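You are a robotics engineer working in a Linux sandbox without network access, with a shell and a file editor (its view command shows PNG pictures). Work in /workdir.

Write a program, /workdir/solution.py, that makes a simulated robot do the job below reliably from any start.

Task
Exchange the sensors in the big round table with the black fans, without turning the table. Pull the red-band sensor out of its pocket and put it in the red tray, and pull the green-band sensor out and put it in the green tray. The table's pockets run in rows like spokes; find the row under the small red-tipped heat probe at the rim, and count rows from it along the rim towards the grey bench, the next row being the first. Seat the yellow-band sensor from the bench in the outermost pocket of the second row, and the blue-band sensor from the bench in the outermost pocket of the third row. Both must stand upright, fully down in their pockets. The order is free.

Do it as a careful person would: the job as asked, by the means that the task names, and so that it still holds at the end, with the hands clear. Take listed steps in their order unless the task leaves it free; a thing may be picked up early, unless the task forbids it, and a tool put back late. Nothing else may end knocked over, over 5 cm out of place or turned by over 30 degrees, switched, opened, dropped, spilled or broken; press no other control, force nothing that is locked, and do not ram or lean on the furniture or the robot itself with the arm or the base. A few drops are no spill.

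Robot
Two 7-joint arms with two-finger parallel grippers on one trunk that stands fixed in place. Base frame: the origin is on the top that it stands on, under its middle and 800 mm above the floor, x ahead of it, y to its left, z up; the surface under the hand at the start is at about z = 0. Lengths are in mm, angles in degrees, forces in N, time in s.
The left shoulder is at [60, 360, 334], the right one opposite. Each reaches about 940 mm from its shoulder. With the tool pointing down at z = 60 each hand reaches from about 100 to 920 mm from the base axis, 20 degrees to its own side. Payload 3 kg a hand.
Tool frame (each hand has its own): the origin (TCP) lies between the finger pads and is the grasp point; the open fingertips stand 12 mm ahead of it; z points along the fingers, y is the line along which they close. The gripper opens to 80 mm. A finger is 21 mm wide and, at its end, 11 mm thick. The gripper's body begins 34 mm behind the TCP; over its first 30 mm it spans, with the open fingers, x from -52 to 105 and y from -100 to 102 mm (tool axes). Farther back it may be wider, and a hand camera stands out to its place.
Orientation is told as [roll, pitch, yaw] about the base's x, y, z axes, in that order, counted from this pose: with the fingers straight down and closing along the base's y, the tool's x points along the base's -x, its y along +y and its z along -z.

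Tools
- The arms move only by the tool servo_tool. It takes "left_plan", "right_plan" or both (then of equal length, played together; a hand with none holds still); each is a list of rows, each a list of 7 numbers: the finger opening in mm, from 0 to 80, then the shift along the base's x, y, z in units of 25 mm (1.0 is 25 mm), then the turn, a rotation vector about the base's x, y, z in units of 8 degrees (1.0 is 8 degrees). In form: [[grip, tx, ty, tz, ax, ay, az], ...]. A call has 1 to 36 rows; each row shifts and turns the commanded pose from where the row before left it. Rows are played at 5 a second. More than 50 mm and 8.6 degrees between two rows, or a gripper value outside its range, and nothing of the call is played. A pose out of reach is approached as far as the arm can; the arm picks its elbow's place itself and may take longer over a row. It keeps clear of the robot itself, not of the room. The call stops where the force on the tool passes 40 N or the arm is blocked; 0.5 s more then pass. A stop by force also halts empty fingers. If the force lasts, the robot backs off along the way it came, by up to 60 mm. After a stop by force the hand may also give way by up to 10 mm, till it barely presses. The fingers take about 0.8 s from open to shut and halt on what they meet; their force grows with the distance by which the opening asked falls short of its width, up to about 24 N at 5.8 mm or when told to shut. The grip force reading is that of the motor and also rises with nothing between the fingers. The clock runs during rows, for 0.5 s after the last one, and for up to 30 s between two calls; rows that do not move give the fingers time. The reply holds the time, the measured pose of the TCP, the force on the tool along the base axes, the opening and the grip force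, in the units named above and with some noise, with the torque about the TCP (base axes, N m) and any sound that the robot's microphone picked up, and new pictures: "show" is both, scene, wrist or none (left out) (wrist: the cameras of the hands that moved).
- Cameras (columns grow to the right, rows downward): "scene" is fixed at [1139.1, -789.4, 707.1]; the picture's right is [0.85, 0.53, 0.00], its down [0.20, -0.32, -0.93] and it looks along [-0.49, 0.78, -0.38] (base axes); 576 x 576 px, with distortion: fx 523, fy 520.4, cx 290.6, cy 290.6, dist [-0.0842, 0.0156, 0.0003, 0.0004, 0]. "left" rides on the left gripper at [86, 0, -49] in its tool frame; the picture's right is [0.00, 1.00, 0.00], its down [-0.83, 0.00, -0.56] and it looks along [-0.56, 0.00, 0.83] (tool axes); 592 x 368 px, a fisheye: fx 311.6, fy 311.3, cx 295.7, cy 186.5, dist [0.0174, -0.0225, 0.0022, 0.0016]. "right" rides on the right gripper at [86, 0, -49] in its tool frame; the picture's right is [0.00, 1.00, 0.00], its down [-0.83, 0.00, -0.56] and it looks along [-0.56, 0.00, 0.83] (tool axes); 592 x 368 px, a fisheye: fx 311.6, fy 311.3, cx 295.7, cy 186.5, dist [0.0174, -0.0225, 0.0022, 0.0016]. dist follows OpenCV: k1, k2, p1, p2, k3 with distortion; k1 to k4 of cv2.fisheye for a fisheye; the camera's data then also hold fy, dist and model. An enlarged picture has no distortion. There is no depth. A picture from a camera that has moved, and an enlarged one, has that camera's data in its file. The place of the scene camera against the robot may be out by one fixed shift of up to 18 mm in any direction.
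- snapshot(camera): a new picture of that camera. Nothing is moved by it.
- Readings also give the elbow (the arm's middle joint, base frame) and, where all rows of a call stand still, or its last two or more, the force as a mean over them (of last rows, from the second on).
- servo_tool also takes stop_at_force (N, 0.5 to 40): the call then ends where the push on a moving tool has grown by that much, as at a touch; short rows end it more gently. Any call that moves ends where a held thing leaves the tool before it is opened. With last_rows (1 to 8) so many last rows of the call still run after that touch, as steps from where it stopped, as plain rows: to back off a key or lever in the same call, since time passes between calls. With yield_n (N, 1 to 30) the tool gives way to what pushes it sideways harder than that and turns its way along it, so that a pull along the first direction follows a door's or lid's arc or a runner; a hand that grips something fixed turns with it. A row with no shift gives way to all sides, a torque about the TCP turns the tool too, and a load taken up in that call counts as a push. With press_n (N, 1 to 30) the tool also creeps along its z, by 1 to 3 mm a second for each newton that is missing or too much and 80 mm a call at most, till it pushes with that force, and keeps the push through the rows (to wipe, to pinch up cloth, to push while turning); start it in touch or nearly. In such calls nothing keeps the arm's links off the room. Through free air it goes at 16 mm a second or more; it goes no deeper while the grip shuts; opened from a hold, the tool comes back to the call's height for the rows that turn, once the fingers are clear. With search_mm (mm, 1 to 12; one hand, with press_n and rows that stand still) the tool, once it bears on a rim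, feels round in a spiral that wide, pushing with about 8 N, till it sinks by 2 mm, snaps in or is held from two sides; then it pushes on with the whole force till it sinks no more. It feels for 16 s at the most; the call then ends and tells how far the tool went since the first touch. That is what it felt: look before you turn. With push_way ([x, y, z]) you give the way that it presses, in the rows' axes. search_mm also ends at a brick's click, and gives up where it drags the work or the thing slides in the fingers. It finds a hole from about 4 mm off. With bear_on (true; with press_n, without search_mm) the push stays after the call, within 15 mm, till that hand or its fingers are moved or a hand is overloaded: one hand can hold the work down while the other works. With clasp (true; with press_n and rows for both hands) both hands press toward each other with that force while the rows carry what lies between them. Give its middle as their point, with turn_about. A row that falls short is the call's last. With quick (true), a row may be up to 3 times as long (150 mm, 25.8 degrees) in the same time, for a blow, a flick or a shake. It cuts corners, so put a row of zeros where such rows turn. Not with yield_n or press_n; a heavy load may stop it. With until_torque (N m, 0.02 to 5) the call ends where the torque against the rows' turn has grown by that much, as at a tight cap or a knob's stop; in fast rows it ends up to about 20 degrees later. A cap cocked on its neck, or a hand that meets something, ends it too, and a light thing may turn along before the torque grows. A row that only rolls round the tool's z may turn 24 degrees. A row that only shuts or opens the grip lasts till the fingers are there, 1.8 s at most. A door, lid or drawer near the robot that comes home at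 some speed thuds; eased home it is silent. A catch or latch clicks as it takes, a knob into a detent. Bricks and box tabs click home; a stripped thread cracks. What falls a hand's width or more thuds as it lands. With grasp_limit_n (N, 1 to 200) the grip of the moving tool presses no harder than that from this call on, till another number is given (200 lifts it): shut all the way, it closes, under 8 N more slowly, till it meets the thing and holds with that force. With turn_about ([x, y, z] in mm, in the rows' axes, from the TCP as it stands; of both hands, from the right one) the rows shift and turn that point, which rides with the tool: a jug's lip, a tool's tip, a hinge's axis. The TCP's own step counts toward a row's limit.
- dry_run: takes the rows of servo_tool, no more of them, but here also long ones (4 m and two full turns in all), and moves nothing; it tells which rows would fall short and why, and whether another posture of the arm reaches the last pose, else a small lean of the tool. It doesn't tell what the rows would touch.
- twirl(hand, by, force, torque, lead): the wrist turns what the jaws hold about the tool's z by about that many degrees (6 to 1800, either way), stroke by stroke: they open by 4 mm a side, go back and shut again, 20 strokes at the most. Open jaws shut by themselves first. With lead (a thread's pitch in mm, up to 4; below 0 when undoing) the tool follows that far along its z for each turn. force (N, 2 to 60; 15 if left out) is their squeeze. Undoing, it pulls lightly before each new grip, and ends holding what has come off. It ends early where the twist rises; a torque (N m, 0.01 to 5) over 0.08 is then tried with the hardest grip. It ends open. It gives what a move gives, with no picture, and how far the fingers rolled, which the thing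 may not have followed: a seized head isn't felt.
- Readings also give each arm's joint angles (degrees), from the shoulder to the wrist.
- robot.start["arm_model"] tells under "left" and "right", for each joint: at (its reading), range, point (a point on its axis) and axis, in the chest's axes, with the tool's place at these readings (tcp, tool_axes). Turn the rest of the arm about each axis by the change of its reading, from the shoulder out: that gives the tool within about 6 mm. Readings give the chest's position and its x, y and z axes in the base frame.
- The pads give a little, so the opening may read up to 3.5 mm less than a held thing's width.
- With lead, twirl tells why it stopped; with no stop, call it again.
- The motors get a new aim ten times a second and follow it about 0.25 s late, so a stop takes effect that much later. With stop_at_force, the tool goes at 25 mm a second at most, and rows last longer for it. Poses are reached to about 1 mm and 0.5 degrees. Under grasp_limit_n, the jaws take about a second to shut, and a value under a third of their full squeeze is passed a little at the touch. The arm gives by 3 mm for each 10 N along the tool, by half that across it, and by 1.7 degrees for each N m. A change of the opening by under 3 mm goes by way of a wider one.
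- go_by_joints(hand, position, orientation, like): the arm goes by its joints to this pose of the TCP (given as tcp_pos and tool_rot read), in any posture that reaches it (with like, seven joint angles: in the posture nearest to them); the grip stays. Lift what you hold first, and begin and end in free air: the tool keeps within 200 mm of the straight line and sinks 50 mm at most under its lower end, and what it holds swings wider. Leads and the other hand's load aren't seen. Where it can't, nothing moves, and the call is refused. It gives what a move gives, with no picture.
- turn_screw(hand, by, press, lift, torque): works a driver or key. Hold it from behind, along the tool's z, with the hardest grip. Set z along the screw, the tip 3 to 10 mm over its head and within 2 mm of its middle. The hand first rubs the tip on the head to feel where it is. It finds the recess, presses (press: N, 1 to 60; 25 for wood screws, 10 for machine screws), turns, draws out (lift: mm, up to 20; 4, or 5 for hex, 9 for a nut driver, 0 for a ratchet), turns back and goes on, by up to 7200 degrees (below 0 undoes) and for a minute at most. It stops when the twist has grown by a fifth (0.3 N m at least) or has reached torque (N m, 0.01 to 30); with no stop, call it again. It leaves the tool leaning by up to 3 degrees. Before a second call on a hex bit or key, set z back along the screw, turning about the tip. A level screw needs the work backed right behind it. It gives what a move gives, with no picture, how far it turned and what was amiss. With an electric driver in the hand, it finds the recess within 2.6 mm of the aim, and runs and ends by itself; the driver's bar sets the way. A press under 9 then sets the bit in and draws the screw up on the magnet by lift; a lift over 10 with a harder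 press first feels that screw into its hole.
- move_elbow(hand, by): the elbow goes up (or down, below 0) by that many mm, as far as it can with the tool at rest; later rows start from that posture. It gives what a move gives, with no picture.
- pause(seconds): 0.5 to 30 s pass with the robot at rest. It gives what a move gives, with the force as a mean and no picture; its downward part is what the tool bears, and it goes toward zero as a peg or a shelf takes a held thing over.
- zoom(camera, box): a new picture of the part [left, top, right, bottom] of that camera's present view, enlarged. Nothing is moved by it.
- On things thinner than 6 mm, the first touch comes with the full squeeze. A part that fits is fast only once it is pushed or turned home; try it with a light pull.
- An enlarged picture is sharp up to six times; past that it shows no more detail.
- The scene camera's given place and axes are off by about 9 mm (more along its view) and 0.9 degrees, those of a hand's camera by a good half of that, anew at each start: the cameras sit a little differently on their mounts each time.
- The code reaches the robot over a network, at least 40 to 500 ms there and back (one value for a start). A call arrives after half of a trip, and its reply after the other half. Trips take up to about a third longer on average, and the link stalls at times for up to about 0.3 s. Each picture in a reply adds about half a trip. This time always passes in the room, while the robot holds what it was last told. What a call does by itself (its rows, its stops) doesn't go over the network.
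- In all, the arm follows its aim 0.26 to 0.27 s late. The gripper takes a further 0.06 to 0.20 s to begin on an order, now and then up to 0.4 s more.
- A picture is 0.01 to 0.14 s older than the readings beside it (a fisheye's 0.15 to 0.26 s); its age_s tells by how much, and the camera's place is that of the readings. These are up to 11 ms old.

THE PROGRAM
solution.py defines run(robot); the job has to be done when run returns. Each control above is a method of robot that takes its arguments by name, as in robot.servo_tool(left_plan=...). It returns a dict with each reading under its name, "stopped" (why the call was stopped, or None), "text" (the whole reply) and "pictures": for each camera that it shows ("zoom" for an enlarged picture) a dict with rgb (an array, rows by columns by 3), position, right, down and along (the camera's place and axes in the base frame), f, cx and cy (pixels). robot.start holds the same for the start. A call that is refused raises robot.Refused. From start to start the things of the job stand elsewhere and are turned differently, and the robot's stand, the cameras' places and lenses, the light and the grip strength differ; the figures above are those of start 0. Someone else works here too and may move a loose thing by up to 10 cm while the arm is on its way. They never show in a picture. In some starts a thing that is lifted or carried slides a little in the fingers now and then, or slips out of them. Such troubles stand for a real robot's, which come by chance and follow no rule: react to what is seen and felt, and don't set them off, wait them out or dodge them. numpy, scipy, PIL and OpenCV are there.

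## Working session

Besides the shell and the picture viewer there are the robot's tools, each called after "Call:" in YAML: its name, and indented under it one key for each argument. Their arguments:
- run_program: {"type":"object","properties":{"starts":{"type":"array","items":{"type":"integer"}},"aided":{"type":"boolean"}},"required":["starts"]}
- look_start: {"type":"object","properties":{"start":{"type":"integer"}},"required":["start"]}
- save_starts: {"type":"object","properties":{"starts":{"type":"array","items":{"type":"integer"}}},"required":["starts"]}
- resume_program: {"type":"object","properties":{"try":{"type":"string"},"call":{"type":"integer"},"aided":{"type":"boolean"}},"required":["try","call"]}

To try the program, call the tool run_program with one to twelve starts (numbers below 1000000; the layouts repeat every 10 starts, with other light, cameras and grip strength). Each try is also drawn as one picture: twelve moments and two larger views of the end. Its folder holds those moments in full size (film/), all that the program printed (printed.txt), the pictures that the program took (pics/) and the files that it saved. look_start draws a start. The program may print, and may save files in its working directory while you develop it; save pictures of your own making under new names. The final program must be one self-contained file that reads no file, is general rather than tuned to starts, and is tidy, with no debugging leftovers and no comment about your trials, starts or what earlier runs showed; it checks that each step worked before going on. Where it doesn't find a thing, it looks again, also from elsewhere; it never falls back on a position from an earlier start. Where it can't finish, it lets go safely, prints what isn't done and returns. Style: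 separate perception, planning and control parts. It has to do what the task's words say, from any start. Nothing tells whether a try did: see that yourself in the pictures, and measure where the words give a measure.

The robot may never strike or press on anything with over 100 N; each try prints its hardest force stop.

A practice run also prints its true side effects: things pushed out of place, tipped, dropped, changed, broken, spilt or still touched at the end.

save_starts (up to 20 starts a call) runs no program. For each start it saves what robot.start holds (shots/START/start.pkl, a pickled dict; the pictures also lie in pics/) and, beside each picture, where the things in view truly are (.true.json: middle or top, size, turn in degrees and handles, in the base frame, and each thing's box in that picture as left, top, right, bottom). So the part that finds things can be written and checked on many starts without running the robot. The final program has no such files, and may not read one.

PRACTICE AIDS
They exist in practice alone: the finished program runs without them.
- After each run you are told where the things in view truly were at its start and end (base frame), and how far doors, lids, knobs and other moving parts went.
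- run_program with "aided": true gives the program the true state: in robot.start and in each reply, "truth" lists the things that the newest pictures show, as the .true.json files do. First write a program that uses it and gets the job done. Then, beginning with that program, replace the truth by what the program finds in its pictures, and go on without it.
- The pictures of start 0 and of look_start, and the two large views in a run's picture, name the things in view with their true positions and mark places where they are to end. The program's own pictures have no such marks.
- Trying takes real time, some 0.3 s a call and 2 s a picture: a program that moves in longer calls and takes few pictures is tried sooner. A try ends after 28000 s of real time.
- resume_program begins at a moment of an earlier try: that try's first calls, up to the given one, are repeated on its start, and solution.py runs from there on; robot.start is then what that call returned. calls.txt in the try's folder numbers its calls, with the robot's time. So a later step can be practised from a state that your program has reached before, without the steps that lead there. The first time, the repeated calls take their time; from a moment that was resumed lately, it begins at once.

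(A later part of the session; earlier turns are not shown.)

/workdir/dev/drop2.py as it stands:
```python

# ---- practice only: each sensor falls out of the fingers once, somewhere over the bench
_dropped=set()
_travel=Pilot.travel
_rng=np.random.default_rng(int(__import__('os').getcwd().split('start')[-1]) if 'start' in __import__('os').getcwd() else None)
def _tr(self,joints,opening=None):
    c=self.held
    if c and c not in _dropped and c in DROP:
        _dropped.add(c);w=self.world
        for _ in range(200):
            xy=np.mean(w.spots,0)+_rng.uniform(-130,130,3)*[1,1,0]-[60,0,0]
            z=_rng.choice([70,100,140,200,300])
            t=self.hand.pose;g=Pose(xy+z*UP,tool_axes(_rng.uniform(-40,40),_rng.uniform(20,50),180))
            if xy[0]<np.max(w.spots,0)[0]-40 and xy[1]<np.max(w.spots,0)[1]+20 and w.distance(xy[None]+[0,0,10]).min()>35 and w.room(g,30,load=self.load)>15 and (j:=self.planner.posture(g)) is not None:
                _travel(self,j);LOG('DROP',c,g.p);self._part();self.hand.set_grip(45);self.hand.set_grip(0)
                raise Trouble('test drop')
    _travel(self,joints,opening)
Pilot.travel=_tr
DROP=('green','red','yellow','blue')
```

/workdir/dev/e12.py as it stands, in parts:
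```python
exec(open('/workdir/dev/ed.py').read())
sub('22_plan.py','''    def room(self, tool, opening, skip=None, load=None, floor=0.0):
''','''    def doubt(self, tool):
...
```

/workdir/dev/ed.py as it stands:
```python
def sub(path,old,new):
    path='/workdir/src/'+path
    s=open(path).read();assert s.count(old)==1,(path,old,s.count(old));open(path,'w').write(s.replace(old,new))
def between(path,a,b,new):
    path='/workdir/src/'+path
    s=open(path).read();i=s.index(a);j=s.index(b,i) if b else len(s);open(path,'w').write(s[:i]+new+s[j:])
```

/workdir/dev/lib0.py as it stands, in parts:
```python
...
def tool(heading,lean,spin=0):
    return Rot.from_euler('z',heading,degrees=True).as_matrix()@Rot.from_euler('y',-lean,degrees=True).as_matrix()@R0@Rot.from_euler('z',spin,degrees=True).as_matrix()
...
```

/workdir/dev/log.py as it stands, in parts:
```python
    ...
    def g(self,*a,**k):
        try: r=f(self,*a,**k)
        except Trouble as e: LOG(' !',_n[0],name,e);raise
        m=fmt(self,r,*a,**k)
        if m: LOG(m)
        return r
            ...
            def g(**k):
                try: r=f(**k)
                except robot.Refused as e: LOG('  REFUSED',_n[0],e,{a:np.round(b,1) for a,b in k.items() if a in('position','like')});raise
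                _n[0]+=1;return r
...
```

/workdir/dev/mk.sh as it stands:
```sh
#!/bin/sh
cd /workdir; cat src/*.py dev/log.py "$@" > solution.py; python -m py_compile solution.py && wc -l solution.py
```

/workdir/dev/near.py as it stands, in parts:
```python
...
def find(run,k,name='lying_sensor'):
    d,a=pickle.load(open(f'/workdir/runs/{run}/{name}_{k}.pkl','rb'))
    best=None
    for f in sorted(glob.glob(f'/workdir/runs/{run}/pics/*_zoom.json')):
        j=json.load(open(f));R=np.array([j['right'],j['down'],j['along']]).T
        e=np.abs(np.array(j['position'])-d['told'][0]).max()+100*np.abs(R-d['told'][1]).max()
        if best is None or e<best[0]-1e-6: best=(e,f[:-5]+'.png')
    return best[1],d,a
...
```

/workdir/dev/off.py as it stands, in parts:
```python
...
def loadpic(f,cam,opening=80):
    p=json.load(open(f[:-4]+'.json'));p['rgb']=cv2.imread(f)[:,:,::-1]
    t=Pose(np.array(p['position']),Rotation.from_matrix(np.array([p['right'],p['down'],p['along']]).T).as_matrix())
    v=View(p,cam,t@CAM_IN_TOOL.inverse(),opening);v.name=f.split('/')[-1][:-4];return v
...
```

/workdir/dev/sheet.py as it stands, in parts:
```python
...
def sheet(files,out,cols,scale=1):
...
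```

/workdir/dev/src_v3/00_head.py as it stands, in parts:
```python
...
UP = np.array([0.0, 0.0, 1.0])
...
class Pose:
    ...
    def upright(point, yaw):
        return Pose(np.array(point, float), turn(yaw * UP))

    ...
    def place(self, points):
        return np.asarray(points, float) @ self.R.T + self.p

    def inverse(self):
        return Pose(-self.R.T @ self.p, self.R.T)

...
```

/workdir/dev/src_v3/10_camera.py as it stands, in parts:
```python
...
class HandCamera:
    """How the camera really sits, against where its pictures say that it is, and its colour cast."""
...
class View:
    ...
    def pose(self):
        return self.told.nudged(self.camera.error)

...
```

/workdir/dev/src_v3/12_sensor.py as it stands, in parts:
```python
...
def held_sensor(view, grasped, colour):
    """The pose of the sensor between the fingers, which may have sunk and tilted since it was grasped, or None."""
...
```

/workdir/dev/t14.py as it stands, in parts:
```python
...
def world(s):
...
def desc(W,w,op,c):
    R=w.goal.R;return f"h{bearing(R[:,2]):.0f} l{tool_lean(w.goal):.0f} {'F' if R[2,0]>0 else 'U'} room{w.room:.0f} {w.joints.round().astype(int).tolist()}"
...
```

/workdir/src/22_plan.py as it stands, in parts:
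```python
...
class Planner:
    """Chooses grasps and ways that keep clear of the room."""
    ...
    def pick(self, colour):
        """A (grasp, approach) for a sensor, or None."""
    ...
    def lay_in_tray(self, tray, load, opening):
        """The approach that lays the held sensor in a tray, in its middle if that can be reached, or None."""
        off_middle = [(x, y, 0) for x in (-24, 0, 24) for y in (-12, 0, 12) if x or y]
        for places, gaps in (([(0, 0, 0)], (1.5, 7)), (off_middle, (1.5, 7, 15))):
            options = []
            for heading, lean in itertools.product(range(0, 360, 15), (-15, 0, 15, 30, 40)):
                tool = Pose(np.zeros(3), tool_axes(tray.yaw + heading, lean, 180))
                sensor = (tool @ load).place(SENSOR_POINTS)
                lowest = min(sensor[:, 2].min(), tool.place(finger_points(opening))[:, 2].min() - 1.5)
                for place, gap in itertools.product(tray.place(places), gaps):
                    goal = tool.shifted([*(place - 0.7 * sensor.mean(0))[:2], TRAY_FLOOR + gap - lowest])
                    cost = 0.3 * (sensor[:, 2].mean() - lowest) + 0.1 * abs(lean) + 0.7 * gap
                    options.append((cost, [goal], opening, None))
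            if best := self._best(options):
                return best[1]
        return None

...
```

```bash
cd /workdir; export OMP_NUM_THREADS=1; SRC=/workdir/dev/src_v3 timeout 560 python3 dev/t24.py 0 80 > /tmp/old.txt; wc -l /tmp/old.txt; grep -E "NO|turn" /tmp/old.txt
```

```text
80 /tmp/old.txt
(12, 'blue', array([450., 152.,   0.]), 'ok', 'turn', 9)
(37, 'green', array([ 81., 234.,   0.]), 'NOTRAY')
(52, 'blue', array([329., 135.,   0.]), 'ok', 'turn', 9)
```

```bash
cd /workdir; cat > dev/e13.py <<'EOF'
exec(open('/workdir/dev/ed.py').read())
sub('22_plan.py','(off_middle, (1.5, 7, 15))','(off_middle, (1.5, 7, 15, 25))')
sub('22_plan.py','(-15, 0, 15, 30, 40))','(-15, 0, 15, 30, 40, 55))')
EOF
python3 dev/e13.py; export OMP_NUM_THREADS=1; cat > dev/t49.py <<'EOF'
import sys;A=sys.argv[1:];sys.argv=sys.argv[:1]
exec(open('dev/t14.py').read())
W=world(7);P=Planner(arm,W);g,w=P.pick('green');del W.sensors['green'];print(W.trays['green'].p)
for p in([81,234],[100,280],[120,200],[130,300],[90,150]):
    W.trays['green']=Pose.upright([*p,0],20);t=time.time()
    w=P.lay_in_tray(W.trays['green'],g.tool.inverse(),g.width+13);print(p,w and (desc(W,w,0,0),w.goal.p),round(time.time()-t))
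EOF
timeout 550 python3 dev/t49.py
```

```text
[115. 159.   0.]
[81, 234] ('h110 l55 F room5 [75, 7, -1, 160, 4, 68, 1]', array([ 82.05, 231.1 ,  36.88])) 1
[100, 280] None 9
[120, 200] ('h110 l40 F room11 [-27, 27, 87, 162, -30, 65, 24]', array([120.48, 198.68,  31.95])) 5
[130, 300] ('h155 l55 F room6 [66, 6, -36, 162, 6, 69, -2]', array([159.45, 295.63,  44.88])) 10
[90, 150] ('h140 l40 F room15 [69, 0, -3, 161, 19, 58, 10]', array([ 91.07, 149.1 ,  37.45])) 6
```

```bash
cd /workdir; sed -i 's/\[70,100,140,200,300\]/[70,100,140]/' dev/drop2.py; sh dev/mk.sh dev/drop2.py; python3 -c "import ast;ast.parse(open('solution.py').read())"
```

```text
1949 solution.py
```

Call:
run_program:
  starts: [71,74,75,76]

```text
start 71: the program ran to its end; ended at 666 s after 469 calls; force stops 0; side effects: none; picture: runs/020_start71/film.png
truly, at the start (base frame, mm): red-band sensor middle [961.0, 304.0, 142.0], turned -41.0 degrees; red sorting tray middle [389.0, 123.0, 15.0], turned 100.0 degrees; green-band sensor middle [820.0, 521.0, 142.0], turned -70.0 degrees; green sorting tray middle [157.0, 7.0, 15.0], turned 87.0 degrees; yellow-band sensor middle [583.0, 355.0, 18.0], turned -32.0 degrees; fifth outer pocket top [901.0, 367.0, 124.0], turned -142.0 degrees; blue-band sensor middle [605.0, 230.0, 18.0], turned 18.0 degrees; fourth outer pocket top [853.0, 440.0, 124.0], turned -152.0 degrees; main switch middle [518.0, -30.0, 65.0], turned to 90.0 degrees (shut 0.0, open 90.0); fan switch middle [518.0, -95.0, 65.0], turned to 0.0 degrees (shut 0.0, open 120.0); belt switch middle [518.0, -163.0, 65.0], turned to 0.0 degrees (shut -50.0, open 50.0); table direction switch middle [518.0, -230.0, 65.0], turned to 0.0 degrees (shut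 0.0, open 90.0); bench scale middle [335.0, -85.0, 9.0], turned -90.0 degrees; pocket bar middle [315.0, 370.0, 6.0], turned -90.0 degrees
truly, at the end (base frame, mm): red-band sensor middle [387.0, 124.0, 10.0], turned 85.0 degrees; red sorting tray middle [389.0, 123.0, 15.0], turned 100.0 degrees; green-band sensor middle [158.0, 7.0, 10.0], turned 72.0 degrees; green sorting tray middle [157.0, 7.0, 15.0], turned 87.0 degrees; yellow-band sensor middle [901.0, 367.0, 142.0], turned 130.0 degrees; fifth outer pocket top [901.0, 367.0, 124.0], turned -142.0 degrees; blue-band sensor middle [854.0, 441.0, 142.0], turned 118.0 degrees; fourth outer pocket top [853.0, 440.0, 124.0], turned -152.0 degrees; tester contact arm middle [442.0, -392.0, 99.0], turned to 150.0 degrees (shut 0.0, open 150.0); home button middle [518.0, -333.0, 57.0], slid to -0.0 (shut 0.0, open 4.0); test button middle [442.0, -528.0, 42.0], slid to -0.0 (shut 0.0, open 4.0); work carrier middle [279.0, -320.0, 37.0], turned -90.0 degrees; index button middle [518.0, -287.0, 57.0], slid to -0.0 (shut 0.0, open 4.0); sensor tester middle [460.0, -485.0, 46.0], turned -90.0 degrees; emergency stop button middle [600.0, -310.0, 80.0], slid to 0.0 (shut 0.0, open 8.0); table direction switch middle [518.0, -230.0, 65.0], turned to 0.0 degrees (shut 0.0, open 90.0)
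truly, parts that move: main switch turns from 0 (shut) to 90 (open) degrees: 90 at the start, 90 to 90 on the way, 90 at the end; fan switch turns from 0 (shut) to 120 (open) degrees: 0 at the start, 0 to 0 on the way, 0 at the end; belt switch turns from -50 (shut) to 50 (open) degrees: 0 at the start, 0 to 0 on the way, 0 at the end; table direction switch turns from 0 (shut) to 90 (open) degrees: 0 at the start, 0 to 0 on the way, 0 at the end; tester contact arm turns from 0 (shut) to 150 (open) degrees: 150 at the start, 150 to 150 on the way, 150 at the end; home button slides from 0 (shut) to 4 (open) mm: -0 at the start, -0 to -0 on the way, -0 at the end; test button slides from 0 (shut) to 4 (open) mm: -0 at the start, -0 to -0 on the way, -0 at the end; index button slides from 0 (shut) to 4 (open) mm: -0 at the start, -0 to -0 on the way, -0 at the end
red-band sensor: test drop
red-band sensor: the sensor slipped out of the fingers
green-band sensor: test drop
blue-band sensor: test drop
yellow-band sensor: test drop
Done: red-band sensor in its tray.
Done: green-band sensor in its tray.
Done: yellow-band sensor seated in row 2.
Done: blue-band sensor seated in row 3.

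start 74: the program ran to its end; ended at 759 s after 418 calls; force stops 0; side effects: none; picture: runs/020_start74/film.png
truly, at the start (base frame, mm): red-band sensor middle [961.0, 304.0, 142.0], turned -41.0 degrees; red sorting tray middle [524.0, 119.0, 15.0], turned 47.0 degrees; green-band sensor middle [820.0, 521.0, 142.0], turned -70.0 degrees; green sorting tray middle [375.0, 199.0, 15.0], turned 8.0 degrees; yellow-band sensor middle [628.0, 206.0, 18.0], turned -5.0 degrees; fifth outer pocket top [901.0, 367.0, 124.0], turned -142.0 degrees; blue-band sensor middle [415.0, 297.0, 18.0], turned 133.0 degrees; fourth outer pocket top [853.0, 440.0, 124.0], turned -152.0 degrees; main switch middle [518.0, -30.0, 65.0], turned to 90.0 degrees (shut 0.0, open 90.0); fan switch middle [518.0, -95.0, 65.0], turned to 0.0 degrees (shut 0.0, open 120.0); belt switch middle [518.0, -163.0, 65.0], turned to 0.0 degrees (shut -50.0, open 50.0); pocket bar middle [315.0, 370.0, 6.0], turned -90.0 degrees; reset button middle [579.0, -235.0, 57.0], slid to -0.0 (shut 0.0, open 4.0); table direction switch middle [518.0, -230.0, 65.0], turned to 0.0 degrees (shut 0.0, open 90.0); pocket bar middle [245.0, 370.0, 6.0], turned -90.0 degrees; emergency stop button middle [600.0, -310.0, 80.0], slid to 0.0 (shut 0.0, open 8.0)
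truly, at the end (base frame, mm): red-band sensor middle [523.0, 118.0, 10.0], turned -148.0 degrees; red sorting tray middle [524.0, 119.0, 15.0], turned 47.0 degrees; green-band sensor middle [373.0, 203.0, 10.0], turned -157.0 degrees; green sorting tray middle [375.0, 199.0, 15.0], turned 8.0 degrees; yellow-band sensor middle [900.0, 368.0, 142.0], turned -52.0 degrees; fifth outer pocket top [901.0, 367.0, 124.0], turned -142.0 degrees; blue-band sensor middle [853.0, 440.0, 142.0], turned -62.0 degrees; fourth outer pocket top [853.0, 440.0, 124.0], turned -152.0 degrees; tester contact arm middle [442.0, -392.0, 99.0], turned to 150.0 degrees (shut 0.0, open 150.0); home button middle [518.0, -333.0, 57.0], slid to -0.0 (shut 0.0, open 4.0); test button middle [442.0, -528.0, 42.0], slid to -0.0 (shut 0.0, open 4.0); work carrier middle [279.0, -320.0, 37.0], turned -90.0 degrees; index button middle [518.0, -287.0, 57.0], slid to -0.0 (shut 0.0, open 4.0); sensor tester middle [460.0, -485.0, 46.0], turned -90.0 degrees; emergency stop button middle [600.0, -310.0, 80.0], slid to 0.0 (shut 0.0, open 8.0); pocket bar middle [315.0, 370.0, 6.0], turned -90.0 degrees
truly, parts that move: main switch turns from 0 (shut) to 90 (open) degrees: 90 at the start, 90 to 90 on the way, 90 at the end; fan switch turns from 0 (shut) to 120 (open) degrees: 0 at the start, 0 to 0 on the way, 0 at the end; belt switch turns from -50 (shut) to 50 (open) degrees: 0 at the start, 0 to 0 on the way, 0 at the end; reset button slides from 0 (shut) to 4 (open) mm: -0 at the start, -0 to -0 on the way, -0 at the end; table direction switch turns from 0 (shut) to 90 (open) degrees: 0 at the start, 0 to 0 on the way, 0 at the end; emergency stop button slides from 0 (shut) to 8 (open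) mm: 0 at the start, 0 to 0 on the way, 0 at the end; tester contact arm turns from 0 (shut) to 150 (open) degrees: 150 at the start, 150 to 150 on the way, 150 at the end; home button slides from 0 (shut) to 4 (open) mm: -0 at the start, -0 to -0 on the way, -0 at the end
red-band sensor: test drop
green-band sensor: test drop
blue-band sensor: test drop
blue-band sensor: it has to be taken hold of in another way
yellow-band sensor: test drop
Done: red-band sensor in its tray.
Done: green-band sensor in its tray.
Done: yellow-band sensor seated in row 2.
Done: blue-band sensor seated in row 3.

start 75: the program ran to its end; ended at 1161 s after 894 calls; force stops 0; side effects: none; picture: runs/020_start75/film.png
truly, at the start (base frame, mm): red-band sensor middle [961.0, 204.0, 142.0], turned -41.0 degrees; red sorting tray middle [481.0, 125.0, 15.0], turned 82.0 degrees; green-band sensor middle [819.0, 421.0, 142.0], turned -70.0 degrees; green sorting tray middle [379.0, -21.0, 15.0], turned 151.0 degrees; yellow-band sensor middle [418.0, 370.0, 18.0], turned -160.0 degrees; fifth outer pocket top [901.0, 267.0, 124.0], turned -142.0 degrees; blue-band sensor middle [443.0, 232.0, 18.0], turned 26.0 degrees; fourth outer pocket top [853.0, 340.0, 124.0], turned -152.0 degrees; main switch middle [518.0, -130.0, 65.0], turned to 90.0 degrees (shut 0.0, open 90.0); work carrier middle [560.0, 691.0, 93.0], turned -155.0 degrees; fan switch middle [518.0, -195.0, 65.0], turned to 0.0 degrees (shut 0.0, open 120.0); belt switch middle [518.0, -263.0, 65.0], turned to 0.0 degrees (shut -50.0, open 50.0); pocket bar middle [315.0, 270.0, 6.0], turned -90.0 degrees; bench scale middle [335.0, -185.0, 9.0], turned -90.0 degrees; fan impeller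 middle [913.0, 518.0, 209.0], turned to -0.0 degrees (shut 0.0, open 360.0); round fan middle [913.0, 518.0, 203.0], turned -170.0 degrees
truly, at the end (base frame, mm): red-band sensor middle [357.0, 211.0, 18.0], turned -60.0 degrees; red sorting tray middle [481.0, 125.0, 15.0], turned 82.0 degrees; green-band sensor middle [382.0, -18.0, 10.0], turned 136.0 degrees; green sorting tray middle [379.0, -21.0, 15.0], turned 151.0 degrees; yellow-band sensor middle [902.0, 266.0, 142.0], turned 130.0 degrees; fifth outer pocket top [901.0, 267.0, 124.0], turned -142.0 degrees; blue-band sensor middle [853.0, 339.0, 142.0], turned 118.0 degrees; fourth outer pocket top [853.0, 340.0, 124.0], turned -152.0 degrees; tester contact arm middle [442.0, -492.0, 99.0], turned to 150.0 degrees (shut 0.0, open 150.0); home button middle [518.0, -433.0, 57.0], slid to -0.0 (shut 0.0, open 4.0); index button middle [518.0, -387.0, 57.0], slid to -0.0 (shut 0.0, open 4.0); work carrier middle [560.0, 691.0, 93.0], turned -155.0 degrees; table direction switch middle [518.0, -330.0, 65.0], turned to 0.0 degrees (shut 0.0, open 90.0); work carrier middle [279.0, -420.0, 37.0], turned -90.0 degrees; emergency stop button middle [600.0, -410.0, 80.0], slid to 0.0 (shut 0.0, open 8.0); belt switch middle [518.0, -263.0, 65.0], turned to 0.0 degrees (shut -50.0, open 50.0)
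truly, parts that move: main switch turns from 0 (shut) to 90 (open) degrees: 90 at the start, 90 to 90 on the way, 90 at the end; fan switch turns from 0 (shut) to 120 (open) degrees: 0 at the start, 0 to 0 on the way, 0 at the end; belt switch turns from -50 (shut) to 50 (open) degrees: 0 at the start, 0 to 0 on the way, 0 at the end; fan impeller turns from 0 (shut) to 360 (open) degrees: -0 at the start, -0 to -0 on the way, -0 at the end; tester contact arm turns from 0 (shut) to 150 (open) degrees: 150 at the start, 150 to 150 on the way, 150 at the end; home button slides from 0 (shut) to 4 (open) mm: -0 at the start, -0 to -0 on the way, -0 at the end; index button slides from 0 (shut) to 4 (open) mm: -0 at the start, -0 to -0 on the way, -0 at the end; table direction switch turns from 0 (shut) to 90 (open) degrees: 0 at the start, 0 to 0 on the way, 0 at the end
red-band sensor: test drop
red-band sensor: the sensor was not found
green-band sensor: the arm can't get to its place
yellow-band sensor: test drop
yellow-band sensor: it has slid too far to be carried safely
blue-band sensor: test drop
red-band sensor: the sensor was not found
red-band sensor: the sensor was not found
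NOT DONE: red-band sensor in its tray.
Done: green-band sensor in its tray.
Done: yellow-band sensor seated in row 2.
Done: blue-band sensor seated in row 3.

start 76: the program ran to its end; ended at 1285 s after 919 calls; force stops 0; side effects: sensor on the floor; picture: runs/020_start76/film.png
truly, at the start (base frame, mm): red-band sensor middle [961.0, 204.0, 142.0], turned -41.0 degrees; red sorting tray middle [479.0, 17.0, 15.0], turned -128.0 degrees; green-band sensor middle [819.0, 421.0, 142.0], turned -70.0 degrees; green sorting tray middle [427.0, 177.0, 15.0], turned -52.0 degrees; yellow-band sensor middle [523.0, 247.0, 18.0], turned 100.0 degrees; fifth outer pocket top [901.0, 267.0, 124.0], turned -142.0 degrees; blue-band sensor middle [582.0, 242.0, 18.0], turned -21.0 degrees; fourth outer pocket top [853.0, 340.0, 124.0], turned -152.0 degrees; main switch middle [518.0, -130.0, 65.0], turned to 90.0 degrees (shut 0.0, open 90.0); fan switch middle [518.0, -195.0, 65.0], turned to 0.0 degrees (shut 0.0, open 120.0); belt switch middle [518.0, -263.0, 65.0], turned to 0.0 degrees (shut -50.0, open 50.0); table direction switch middle [518.0, -330.0, 65.0], turned to 0.0 degrees (shut 0.0, open 90.0); reset button middle [579.0, -335.0, 57.0], slid to -0.0 (shut 0.0, open 4.0); bench scale middle [335.0, -185.0, 9.0], turned -90.0 degrees; work carrier middle [560.0, 691.0, 93.0], turned -155.0 degrees; pocket bar middle [315.0, 270.0, 6.0], turned -90.0 degrees
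truly, at the end (base frame, mm): red-band sensor middle [1016.0, 595.0, -794.0], turned -30.0 degrees; red sorting tray middle [479.0, 17.0, 15.0], turned -128.0 degrees; green-band sensor middle [428.0, 179.0, 22.0], turned 159.0 degrees; green sorting tray middle [427.0, 177.0, 15.0], turned -52.0 degrees; yellow-band sensor middle [902.0, 268.0, 142.0], turned 128.0 degrees; fifth outer pocket top [901.0, 267.0, 124.0], turned -142.0 degrees; blue-band sensor middle [854.0, 341.0, 142.0], turned -62.0 degrees; fourth outer pocket top [853.0, 340.0, 124.0], turned -152.0 degrees; tester contact arm middle [442.0, -492.0, 99.0], turned to 150.0 degrees (shut 0.0, open 150.0); home button middle [518.0, -433.0, 57.0], slid to -0.0 (shut 0.0, open 4.0); index button middle [518.0, -387.0, 57.0], slid to -0.0 (shut 0.0, open 4.0); table direction switch middle [518.0, -330.0, 65.0], turned to 0.0 degrees (shut 0.0, open 90.0); work carrier middle [279.0, -420.0, 37.0], turned -90.0 degrees; emergency stop button middle [600.0, -410.0, 80.0], slid to 0.0 (shut 0.0, open 8.0); belt switch middle [518.0, -263.0, 65.0], turned to 0.0 degrees (shut -50.0, open 50.0); dusting brush middle [410.0, -392.0, 8.0], turned -90.0 degrees
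truly, parts that move: main switch turns from 0 (shut) to 90 (open) degrees: 90 at the start, 90 to 90 on the way, 90 at the end; fan switch turns from 0 (shut) to 120 (open) degrees: 0 at the start, 0 to 0 on the way, 0 at the end; belt switch turns from -50 (shut) to 50 (open) degrees: 0 at the start, 0 to 0 on the way, 0 at the end; table direction switch turns from 0 (shut) to 90 (open) degrees: 0 at the start, 0 to 0 on the way, 0 at the end; reset button slides from 0 (shut) to 4 (open) mm: -0 at the start, -0 to -0 on the way, -0 at the end; tester contact arm turns from 0 (shut) to 150 (open) degrees: 150 at the start, 150 to 150 on the way, 150 at the end; home button slides from 0 (shut) to 4 (open) mm: -0 at the start, -0 to -0 on the way, -0 at the end; index button slides from 0 (shut) to 4 (open) mm: -0 at the start, -0 to -0 on the way, -0 at the end
red-band sensor: test drop
red-band sensor: the sensor was not found
green-band sensor: test drop
yellow-band sensor: test drop
blue-band sensor: test drop
blue-band sensor: it has slid too far to be carried safely
blue-band sensor: it has slid too far to be carried safely
red-band sensor: the sensor was not found
red-band sensor: the sensor was not found
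NOT DONE: red-band sensor in its tray.
Done: green-band sensor in its tray.
Done: yellow-band sensor seated in row 2.
Done: blue-band sensor seated in row 3.
```

```bash
cd /workdir; for s in 75 76; do echo == $s; grep -E "DROP|close|release|!|REFUSED|found|STOP|load|let go" runs/020_start$s/log.txt | cut -c1-190; done
```

```text
== 75
#71 t138 close red True w25.3 h27 l60 load [-21.2  -0.   16.3] q[ 14.  80.  -1.  31. -66.  36. -95.]
DROP red [304.6 194.2  70. ]
#75 t148 release [293.4 199.3  46.3] y82.9 t35.0
 ! 268 find_sensor the sensor was not found
 ! 268 take the sensor was not found
#280 t358 close green True w26.5 h20 l45 load [-17.3  -0.   21.3] q[ -9.  41.  -0.  94. -88.   7. -84.]
  REFUSED 282 it found no way there; nothing moved {'position': array([367.6, 339. , 140. ]), 'like': array([ 64. , -23.4, -60. , 163.4, 130.9,  -4.4,  13.4])}
  REFUSED 283 it found no way there; nothing moved {'position': array([367.6, 339. , 140. ]), 'like': array([ 64. , -23.4, -60. , 163.4, 130.9,  -4.4,  13.4])}
  REFUSED 283 it found no way there; nothing moved {'position': array([552.3, 428. , 253.2]), 'like': array([ 44.2, -10.2, -43.2, 148.6,  77.6,  -1. , -12.6])}
 ! 283 _check the arm can't get to its place
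 ! 283 travel the arm can't get to its place
  #289 t387 STOP stopped in row 11 (left hand): the force on the tool changed by as much as  at [806.4 415.7 159.8] short [  9.    4.3 -10.1] F [-0.4  1.4 -0.1] w26.5
#290 t389 release [808.3 416.7 132.5] y110.1 t0.1
#293 let go
#303 t410 close yellow True w26.8 h110 l40 load [-15.7  -0.   22.8] q[ 10.  22.  -0. 144. -48.  48. -16.]
  #307 load True [-17.2  -0.8  23. ] [ 0.1  0.1 -0.1] w26.8 at [428.1 340.6  63.7] y20.3 t0.2
DROP yellow [362.3 212.6  70. ]
#309 t420 release [356.3 216.4  42.7] y-113.6 t17.3
 ! 311 seat test drop
  REFUSED 312 it found no way there; nothing moved {'position': array([311.7, 138.9, 151.9]), 'like': array([ 60.8,   1. ,   0. , 151.5, -45.6,  67.1, -25.5])}
  #334 found yellow [257.8  71.9   5.5] y85.2 t90.0
#343 t468 close yellow True w26.8 h170 l5 load [-22.3  -0.   10.5] q[  54.   20.    2.  156.   23.    8. -158.]
  #347 load True [-14.4  -2.8  52.3] [ 6.9 43.1 -3.2] w26.8 at [263.9  79.4  38.1] y84.0 t47.0
#354 t497 release [417.4 370.9  -2.5] y-90.3 t0.1
#357 let go
 ! 357 seat it has slid too far to be carried safely
  #383 found yellow [462.6 374.5   5.5] y-77.4 t90.0
#393 t546 close yellow True w26.8 h14 l0 load [-23.   -0.    7.7] q[ -1.  21.  -0. 156.   0.   3.  12.]
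  #397 load True [-23.3   1.3  10.1] [-1.4  3.8 -0. ] w26.8 at [462.6 375.4  77.4] y-76.0 t86.4
  #402 load True [-23.6  -0.4   5.1] [-1.5 -1.7  0. ] w26.7 at [852.1 234.1 152.1] y126.5 t5.3
  #405 load True [-23.4  -0.1   4.9] [-1.6 -1.7  0. ] w26.7 at [898.4 265.3 145.1] y128.0 t0.0
  #407 t567 STOP stopped in row 4 (left hand): the force on the tool changed by as much as w at [893.8 263.1 155.4] short [  0.7   0.  -10. ] F [0.  1.1 2.1] w26.7
  #410 load True [-23.7  -0.1   5.5] [-1.3 -1.6  0. ] w26.7 at [898.2 266.2 131.9] y128.8 t0.1
  #413 t574 STOP stopped in row 8 (left hand): the force on the tool changed by as much as w at [895.7 260.8 148.1] short [-0.5  0.7 -2.4] F [-0.2  0.1  1.6] w26.7
  #416 load True [-23.2  -0.3   5.3] [-1.5 -1.4  0. ] w26.7 at [900.2 264.9 125.1] y128.1 t0.3
#416 t576 release [900.2 264.9 125.1] y128.1 t0.3
#432 t604 close blue True w26.5 h116 l30 load [-12.2  -0.   25.2] q[ 23.  25.   1. 136. -27.  46. -16.]
  #436 load True [-12.3  -0.5  25.7] [ 0.1  0.7 -0.1] w26.5 at [452.1 209.   70. ] y26.6 t0.6
DROP blue [392.2 257.5 100. ]
#438 t614 release [393.1 257.9  71.7] y-94.9 t1.7
 ! 440 seat test drop
  #445 found blue [391.5 257.    0.2] y85.1 t0.0
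#455 t646 close blue True w26.7 h175 l40 load [-15.7  -0.   22.8] q[ 16.  26.  -2. 136.   8.  58.   2.]
  #459 load True [-16.9  -0.1  23.5] [ 0.2  0.5 -0.2] w26.7 at [422.9 253.9  63.4] y85.3 t0.6
  #464 load True [-18.1  -0.3  21.5] [-0.1  0.3  0.1] w26.7 at [820.5 325.7 188.2] y-63.6 t0.1
  #465 load False [-18.1  -0.3  21.5] [-0.1  0.3  0.1] w26.7 at [851.7 339.8 145.8] y-62.0 t0.2
  #467 t672 STOP stopped in row 8 (left hand): the force on the tool changed by as much as w at [852.5 339.  152.6] short [-0.3  0.8 -1.8] F [0.2 0.5 0.7] w26.7
  #468 load False [-18.1  -0.3  21.5] [-0.1  0.3  0.1] w26.7 at [852.1 338.9 124.5] y-62.0 t0.2
#468 t674 release [852.1 338.9 124.5] y-62.0 t0.2
 ! 662 find_sensor the sensor was not found
 ! 662 take the sensor was not found
#675 t915 close green True w26.7 h20 l45 load [-17.3  -0.   21.3] q[-10.  39.   1.  97. -88.   8. -84.]
  #682 t936 STOP stopped in row 14 (left hand): the force on the tool changed by as much as  at [374.7 -25.3  31.2] short [ 0.7  0.4 -2. ] F [ 0.  -0.8  0.9] w26.7
#683 t938 release [387.  -12.9   9.9] y-45.3 t45.2
 ! 875 find_sensor the sensor was not found
 ! 875 take the sensor was not found
== 76
#70 t147 close red True w25.5 h26 l60 load [-21.2  -0.   16.3] q[  22.   82.  -29.   33.  -34.   30. -100.]
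  REFUSED 72 it found no way there; nothing moved {'position': array([518.6, 127.8, 140. ]), 'like': array([ 67.1,  15.8, -30. , 140.1,  80. ,   3.8, 110.3])}
  REFUSED 72 it found no way there; nothing moved {'position': array([768.7, 102.4, 200.6]), 'like': array([ 50.5,  39.5, -32.2, 101.5,  19. ,  13.4,   9.6])}
DROP red [518.6 127.8 140. ]
#76 t162 release [508.5 133.7 116.4] y78.4 t34.2
 ! 266 find_sensor the sensor was not found
 ! 266 take the sensor was not found
#278 t378 close green True w27.0 h20 l45 load [-17.3  -0.   21.3] q[ -9.  42.  -0.  93. -86.   8. -86.]
DROP green [541.6 187.7 100. ]
#282 t387 release [544.2 186.8  72.5] y78.2 t1.0
  #304 found green [545.  184.6  -1.2] y76.4 t0.0
#316 t435 close green True w26.7 h-59 l0 load [ 0.   0.  28.5] q[ 20.  30.   0. 132.   0.  19.   6.]
#323 t455 release [427.  176.3   1.6] y-21.6 t0.1
#339 t479 close yellow True w26.7 h10 l30 load [-12.2  -0.   25.2] q[  10.   27.   -0.  134. -131.   13.  -30.]
  #343 load True [-20.1   1.3  34.8] [1.4 9.8 3.2] w26.7 at [498.  240.1  55. ] y98.4 t10.2
DROP yellow [510.9 235.6  70. ]
#346 t497 release [522.9 233.9  31.6] y86.8 t27.7
 ! 348 let_go test drop
 ! 348 seat test drop
  #372 found yellow [517.5 235.6   5.5] y87.1 t90.0
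#380 t544 close yellow True w26.9 h179 l5 load [-22.3  -0.   10.5] q[  13.   30.    1.  132.    2.   23. -167.]
  #384 load True [-22.5   1.3  10.6] [-0.7  0.4  0.1] w26.9 at [520.3 231.2  79.7] y89.8 t89.8
  #390 load True [-22.8   1.5   9.8] [-0.1 -0.8  0. ] w26.9 at [860.3 234.6 153.7] y127.8 t1.2
  #393 load True [-22.4   1.3   9.8] [-0.  -0.8  0. ] w26.9 at [901.1 266.1 145.5] y128.1 t0.2
  #395 t570 STOP stopped in row 8 (left hand): the force on the tool changed by as much as w at [895.1 262.5 147. ] short [-1.1 -0.7 -1.8] F [ 0.3 -0.7  0.5] w26.9
  #398 load True [-22.3   1.2  10.2] [-0.  -0.4  0. ] w26.9 at [902.6 266.9 124. ] y128.1 t0.6
#398 t572 release [902.6 266.9 124. ] y128.1 t0.6
#416 t604 close blue True w26.7 h-111 l40 load [-15.7  -0.   22.8] q[  3.  37.  -0. 116.  50.  54.  33.]
  #420 load True [-15.3  -0.7  23.8] [-0.1  1.   0.1] w26.7 at [593.1 268.2  62.9] y159.4 t1.1
DROP blue [359.4 249.1  70. ]
#422 t615 release [356.6 252.2  42. ] y-123.0 t14.5
 ! 424 seat test drop
  #431 found blue [354.  250.6  -0.3] y56.6 t0.0
#441 t649 close blue True w26.7 h147 l30 load [-12.2  -0.   25.2] q[ 21.  19.   1. 149.  -8.  42.  -3.]
  #445 load True [-39.9  -0.5  14.5] [  1.1 -36.    1.5] w26.7 at [398.6 220.4  63.3] y55.6 t36.1
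#450 t675 release [379.  235.   -5.1] y58.7 t36.1
#453 let go
 ! 453 seat it has slid too far to be carried safely
#470 t707 close blue True w26.8 h150 l30 load [-12.2  -0.   25.2] q[ 20.  19.   2. 149.  -7.  43.  -2.]
  #474 load True [-39.6   0.3  14.7] [  0.1 -35.7   0.5] w26.8 at [400.8 222.3  62.7] y59.4 t35.6
#479 t733 release [379. 237.  -5.] y59.4 t35.6
#482 let go
 ! 482 seat it has slid too far to be carried safely
#499 t765 close blue True w26.9 h149 l30 load [-12.2  -0.   25.2] q[ 21.  18.   1. 149.  -7.  42.  -2.]
  #503 load True [-12.3  -0.7  26.8] [ 0.2  1.1 -0.3] w26.9 at [373.8 238.6  66.6] y59.7 t0.9
  #508 load True [-14.    1.2  29.7] [-0.   1.1  0.1] w26.9 at [832.7 327.1 189.1] y-62.8 t0.2
  #509 load False [-14.    1.2  29.7] [-0.   1.1  0.1] w26.9 at [853.9 339.5 143.7] y-62.3 t0.3
  #511 t792 STOP stopped in row 8 (left hand): the force on the tool changed by as much as w at [852.1 339.8 155.5] short [-1.1 -0.7 -1.2] F [ 0.3 -0.2  0.2] w26.9
  #512 load False [-14.    1.2  29.7] [-0.   1.1  0.1] w26.9 at [854.7 340.1 122.8] y-62.3 t0.3
#512 t794 release [854.7 340.1 122.8] y-62.3 t0.3
 ! 705 find_sensor the sensor was not found
 ! 705 take the sensor was not found
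 ! 902 find_sensor the sensor was not found
 ! 902 take the sensor was not found
```

```bash
cd /workdir; cat dev/near.py; cat dev/sheet.py; ls runs/020_start76/pics | awk -F_ '$1>=440 && $1<=447' | tr '\n' ' '; ls runs/020_start76/*.pkl | tr '\n' ' '; sed -n '440,448p' runs/020_start76/calls.txt | cut -c1-150
```

```text
import sys,glob,pickle,json,cv2,numpy as np
sys.path.insert(0,'/workdir/dev')
from sheet import sheet
def find(run,k,name='lying_sensor'):
    d,a=pickle.load(open(f'/workdir/runs/{run}/{name}_{k}.pkl','rb'))
    best=None
    for f in sorted(glob.glob(f'/workdir/runs/{run}/pics/*_zoom.json')):
        j=json.load(open(f));R=np.array([j['right'],j['down'],j['along']]).T
        e=np.abs(np.array(j['position'])-d['told'][0]).max()+100*np.abs(R-d['told'][1]).max()
        if best is None or e<best[0]-1e-6: best=(e,f[:-5]+'.png')
    return best[1],d,a
if __name__=='__main__':
    fs=[find(*x.split(':'))[0] for x in sys.argv[1:]];print(fs)
    sheet(fs,'/workdir/dev/a.png',4,0.7)
import sys,cv2,numpy as np
def sheet(files,out,cols,scale=1):
    ims=[cv2.imread(f) if isinstance(f,str) else f for f in files]
    ims=[cv2.resize(i,None,fx=scale,fy=scale,interpolation=cv2.INTER_AREA if scale<1 else cv2.INTER_CUBIC) for i in ims]
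    h=max(i.shape[0] for i in ims);w=max(i.shape[1] for i in ims)
    rows=(len(ims)+cols-1)//cols
    S=np.zeros((rows*h,cols*w,3),np.uint8)
    for k,i in enumerate(ims):
        r,c=divmod(k,cols);S[r*h:r*h+i.shape[0],c*w:c*w+i.shape[1]]=i
    cv2.imwrite(out,S)
if __name__=='__main__':
    sheet(sys.argv[4:],sys.argv[1],int(sys.argv[2]),float(sys.argv[3]))
441_left.json 441_left.png 442_zoom.json 442_zoom.png 446_left.json 446_left.png 447_zoom.json 447_zoom.png runs/020_start76/fix.pkl runs/020_start76/held_sensor_343.pkl runs/020_start76/held_sensor_384.pkl runs/020_start76/held_sensor_390.pkl runs/020_start76/held_sensor_393.pkl runs/020_start76/held_sensor_398.pkl runs/020_start76/held_sensor_420.pkl runs/020_start76/held_sensor_445.pkl runs/020_start76/held_sensor_474.pkl runs/020_start76/held_sensor_503.pkl runs/020_start76/held_sensor_508.pkl runs/020_start76/lying_sensor_155.pkl runs/020_start76/lying_sensor_156.pkl runs/020_start76/lying_sensor_157.pkl runs/020_start76/lying_sensor_158.pkl runs/020_start76/lying_sensor_221.pkl runs/020_start76/lying_sensor_222.pkl runs/020_start76/lying_sensor_223.pkl runs/020_start76/lying_sensor_224.pkl runs/020_start76/lying_sensor_372.pkl runs/020_start76/lying_sensor_377.pkl runs/020_start76/lying_sensor_654.pkl runs/020_start76/lying_sensor_655.pkl runs/020_start76/lying_sensor_656.pkl runs/020_start76/lying_sensor_657.pkl runs/020_start76/lying_sensor_658.pkl runs/020_start76/lying_sensor_659.pkl runs/020_start76/lying_sensor_660.pkl runs/020_start76/lying_sensor_661.pkl runs/020_start76/lying_sensor_791.pkl runs/020_start76/lying_sensor_792.pkl runs/020_start76/lying_sensor_793.pkl runs/020_start76/lying_sensor_794.pkl runs/020_start76/lying_sensor_795.pkl runs/020_start76/lying_sensor_825.pkl runs/020_start76/lying_sensor_855.pkl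 runs/020_start76/lying_sensor_856.pkl runs/020_start76/lying_sensor_857.pkl runs/020_start76/lying_sensor_858.pkl 440 647.1 s servo_tool
441 648.9 s servo_tool
442 650.4 s servo_tool
443 652.8 s servo_tool
444 653.0 s snapshot
445 653.3 s zoom
446 662.5 s go_by_joints
447 664.0 s servo_tool
448 664.2 s snapshot
```

```bash
cd /workdir; grep lying_sensor runs/020_start75/log.txt | head -8; python3 - <<'EOF'
import sys;sys.path.insert(0,'dev')
from near import *
import re
fs=[find('020_start76',445,'held_sensor')[0],find('020_start76',503,'held_sensor')[0],find('020_start75',347,'held_sensor')[0],find('020_start75',397,'held_sensor')[0]]
ks=[int(re.search(r'#(\d+)',l).group(1)) for l in open('runs/020_start75/log.txt') if 'lying_sensor' in l][:4]
fs+=[find('020_start75',k)[0] for k in ks];print(fs)
sheet(fs,'dev/a.png',4,0.7)
EOF
```

```text
    #132 lying_sensor [352.7 211.2   1.1] None
    #154 lying_sensor [ 603.5 -254.6   29.8] None
    #155 lying_sensor [ 589.7 -306.    35.1] None
    #156 lying_sensor [ 595.9 -336.2    6.6] None
    #157 lying_sensor [ 598.4 -348.3   -4.8] None
    #169 lying_sensor [357.2 210.    0.2] None
    #222 lying_sensor [ 612.  -227.5   35.9] None
    #223 lying_sensor [ 612.4 -236.4   26.4] None
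['/workdir/runs/020_start76/pics/491_zoom.png', '/workdir/runs/020_start76/pics/552_zoom.png', '/workdir/runs/020_start75/pics/390_zoom.png', '/workdir/runs/020_start75/pics/443_zoom.png', '/workdir/runs/020_start75/pics/153_zoom.png', '/workdir/runs/020_start75/pics/172_zoom.png', '/workdir/runs/020_start75/pics/172_zoom.png', '/workdir/runs/020_start75/pics/172_zoom.png']
```

View /workdir/dev/a.png

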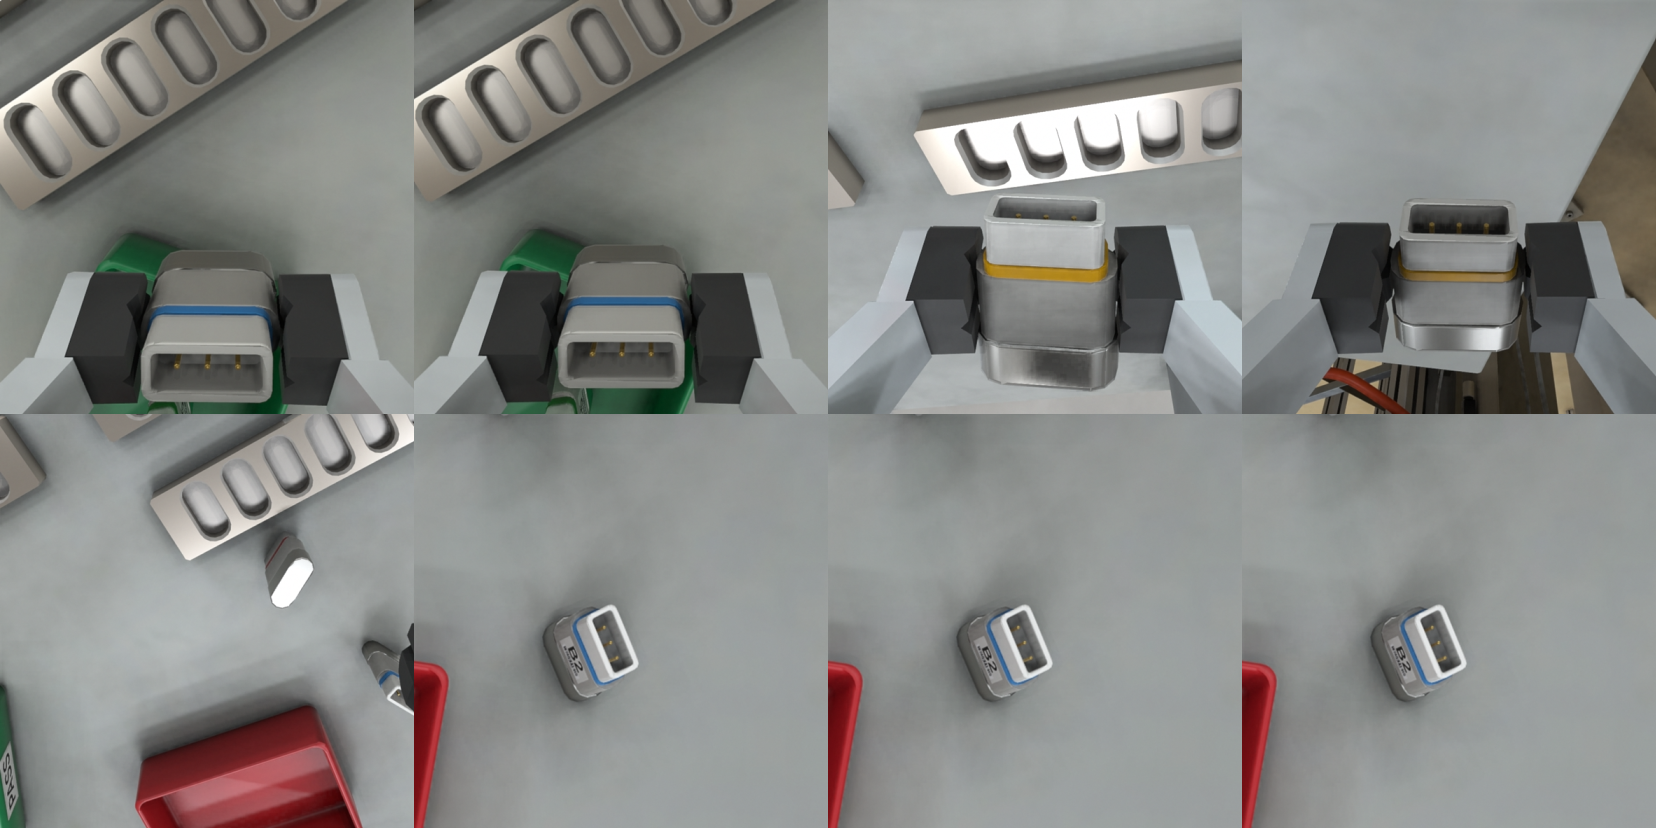

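```bash
cd /workdir; cat > dev/t50.py <<'EOF'
exec(open('/workdir/dev/off.py').read())
from near import find
def load(run,k,name='held_sensor'):
    f,d,a=find(run,k,name)
    cam=HandCamera(cv2.imread(f'/workdir/runs/{run}/pics/000_left.png')[:,:,::-1]);cam.error=d['err']
    v=loadpic(f,cam,26);v.hand=Pose(*d['hand']);return v,a
if __name__=='__main__':
  for run,k in(('020_start76',445),('020_start75',347)):
    v,a=load(run,k);g=Pose(*a[0])
    bt=band_tilt
    def band_tilt(view,pose,colour):
        r=bt(view,pose,colour);eye=pose.inverse().place(view.pose.p)-36*UP;print('   ',pose.place(36*UP),round(pose.tilt,1),'head_on',round(-np.degrees(np.arctan2(eye[1],eye[2])),1),round(r,1));return r
    fm=fit_mouth
    def fit_mouth(*a):
        r=fm(*a);print('  agreement',round(r[2],2));return r
    r=held_sensor(v,g,a[1]);band_tilt=bt;fit_mouth=fm
    print(run,(g.inverse()@r).p,(g.inverse()@r).tilt)
EOF
OMP_NUM_THREADS=1 python3 dev/t50.py | paste - - | head -50
```

```text
  agreement 0.76	    [-0.69  0.08 36.51] 0.0 head_on -36.2 1.3
  agreement 0.79	    [-0.69  0.16 36.56] 1.3 head_on -37.5 -0.4
  agreement 0.79	    [-0.69  0.14 36.56] 0.9 head_on -37.1 0.2
  agreement 0.76	    [-0.69  0.08 36.51] 0.0 head_on -36.2 1.3
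  agreement 0.79	    [-0.69  0.16 36.56] 1.3 head_on -37.5 -0.4
  agreement 0.79	    [-0.69  0.14 36.56] 0.9 head_on -37.1 0.2
  agreement 0.72	    [-0.72  0.48 36.6 ] 0.0 head_on -35.8 -1.5
  agreement 0.76	    [-0.7   0.04 36.38] 1.5 head_on -34.6 2.6
  agreement 0.79	    [-0.69  0.15 36.57] 1.1 head_on -37.3 -0.1
  agreement 0.62	    [-0.63  1.19 37.12] 0.0 head_on -35.9 -4.6
  agreement 0.55	    [-0.68  0.15 36.29] 4.6 head_on -31.5 4.2
  agreement 0.76	    [-0.68  0.04 36.44] 0.6 head_on -35.9 1.7
  agreement 0.48	    [-3.14 -7.45 26.6 ] 0.0 head_on -36.5 15.7
  agreement 0.6	    [-3.16 -8.63 25.71] 15.7 head_on -52.3 -52.3
  agreement 0.74	    [-3.3  -7.77 25.19] 36.7 head_on 0.7 0.7
  agreement 0.39	    [ 0.64 -9.85 23.32] 0.0 head_on -35.8 18.1
  agreement 0.57	    [ 0.58 -9.08 25.15] 18.1 head_on -54.5 -54.5
  agreement 0.84	    [ 0.67 -8.22 24.59] 36.7 head_on 0.6 0.6
020_start76 [ -0.49 -29.36  -4.52] 36.025948705572226	  agreement 0.31
    [-30.76 -29.37  25.97] 0.0 head_on -41.1 -41.1	  agreement 0.47
    [-31.08 -27.36  25.79] 41.1 head_on -1.7 -1.7	  agreement 0.47
    [-31.65 -29.59  23.29] 42.8 head_on -0.1 -0.1	  agreement 0.35
    [ -9.32 -12.3   37.62] 0.0 head_on -43.1 -43.1	  agreement 0.47
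    [ -9.16 -13.25  37.98] 43.1 head_on -0.1 -0.1	  agreement 0.47
    [ -9.15 -13.22  38.01] 43.2 head_on -0.0 -0.0	  agreement 0.28
    [  2.09 -15.14  32.02] 0.0 head_on -42.2 -42.2	  agreement 0.62
    [  2.64 -17.51  30.64] 42.2 head_on -1.0 -1.0	  agreement 0.62
    [  2.63 -17.66  30.45] 43.2 head_on 0.0 0.0	  agreement 0.29
    [-0.22  6.71 26.99] 0.0 head_on -29.2 -29.2	  agreement 0.38
    [ 0.08  9.37 33.13] 29.2 head_on -1.0 -1.0	  agreement 0.44
    [-0.49 10.57 36.73] 30.2 head_on -0.3 -0.3	  agreement 0.24
    [-0.3   6.94 27.25] 0.0 head_on -29.2 -29.2	  agreement 0.26
    [-0.02  9.75 34.62] 29.2 head_on -2.0 -2.0	  agreement 0.44
    [-0.1   9.44 34.51] 31.1 head_on -0.7 -0.7	  agreement 0.0
    [-24. -17.  16.] 0.0 head_on -37.3 -37.3	  agreement 0.0
    [-24. -17.  16.] 37.3 head_on -0.0 -0.0	  agreement 0.0
    [-24. -17.  16.] 37.3 head_on -0.0 -0.0	020_start75 [  2.77 -42.29   4.2 ] 43.177590067323116
```

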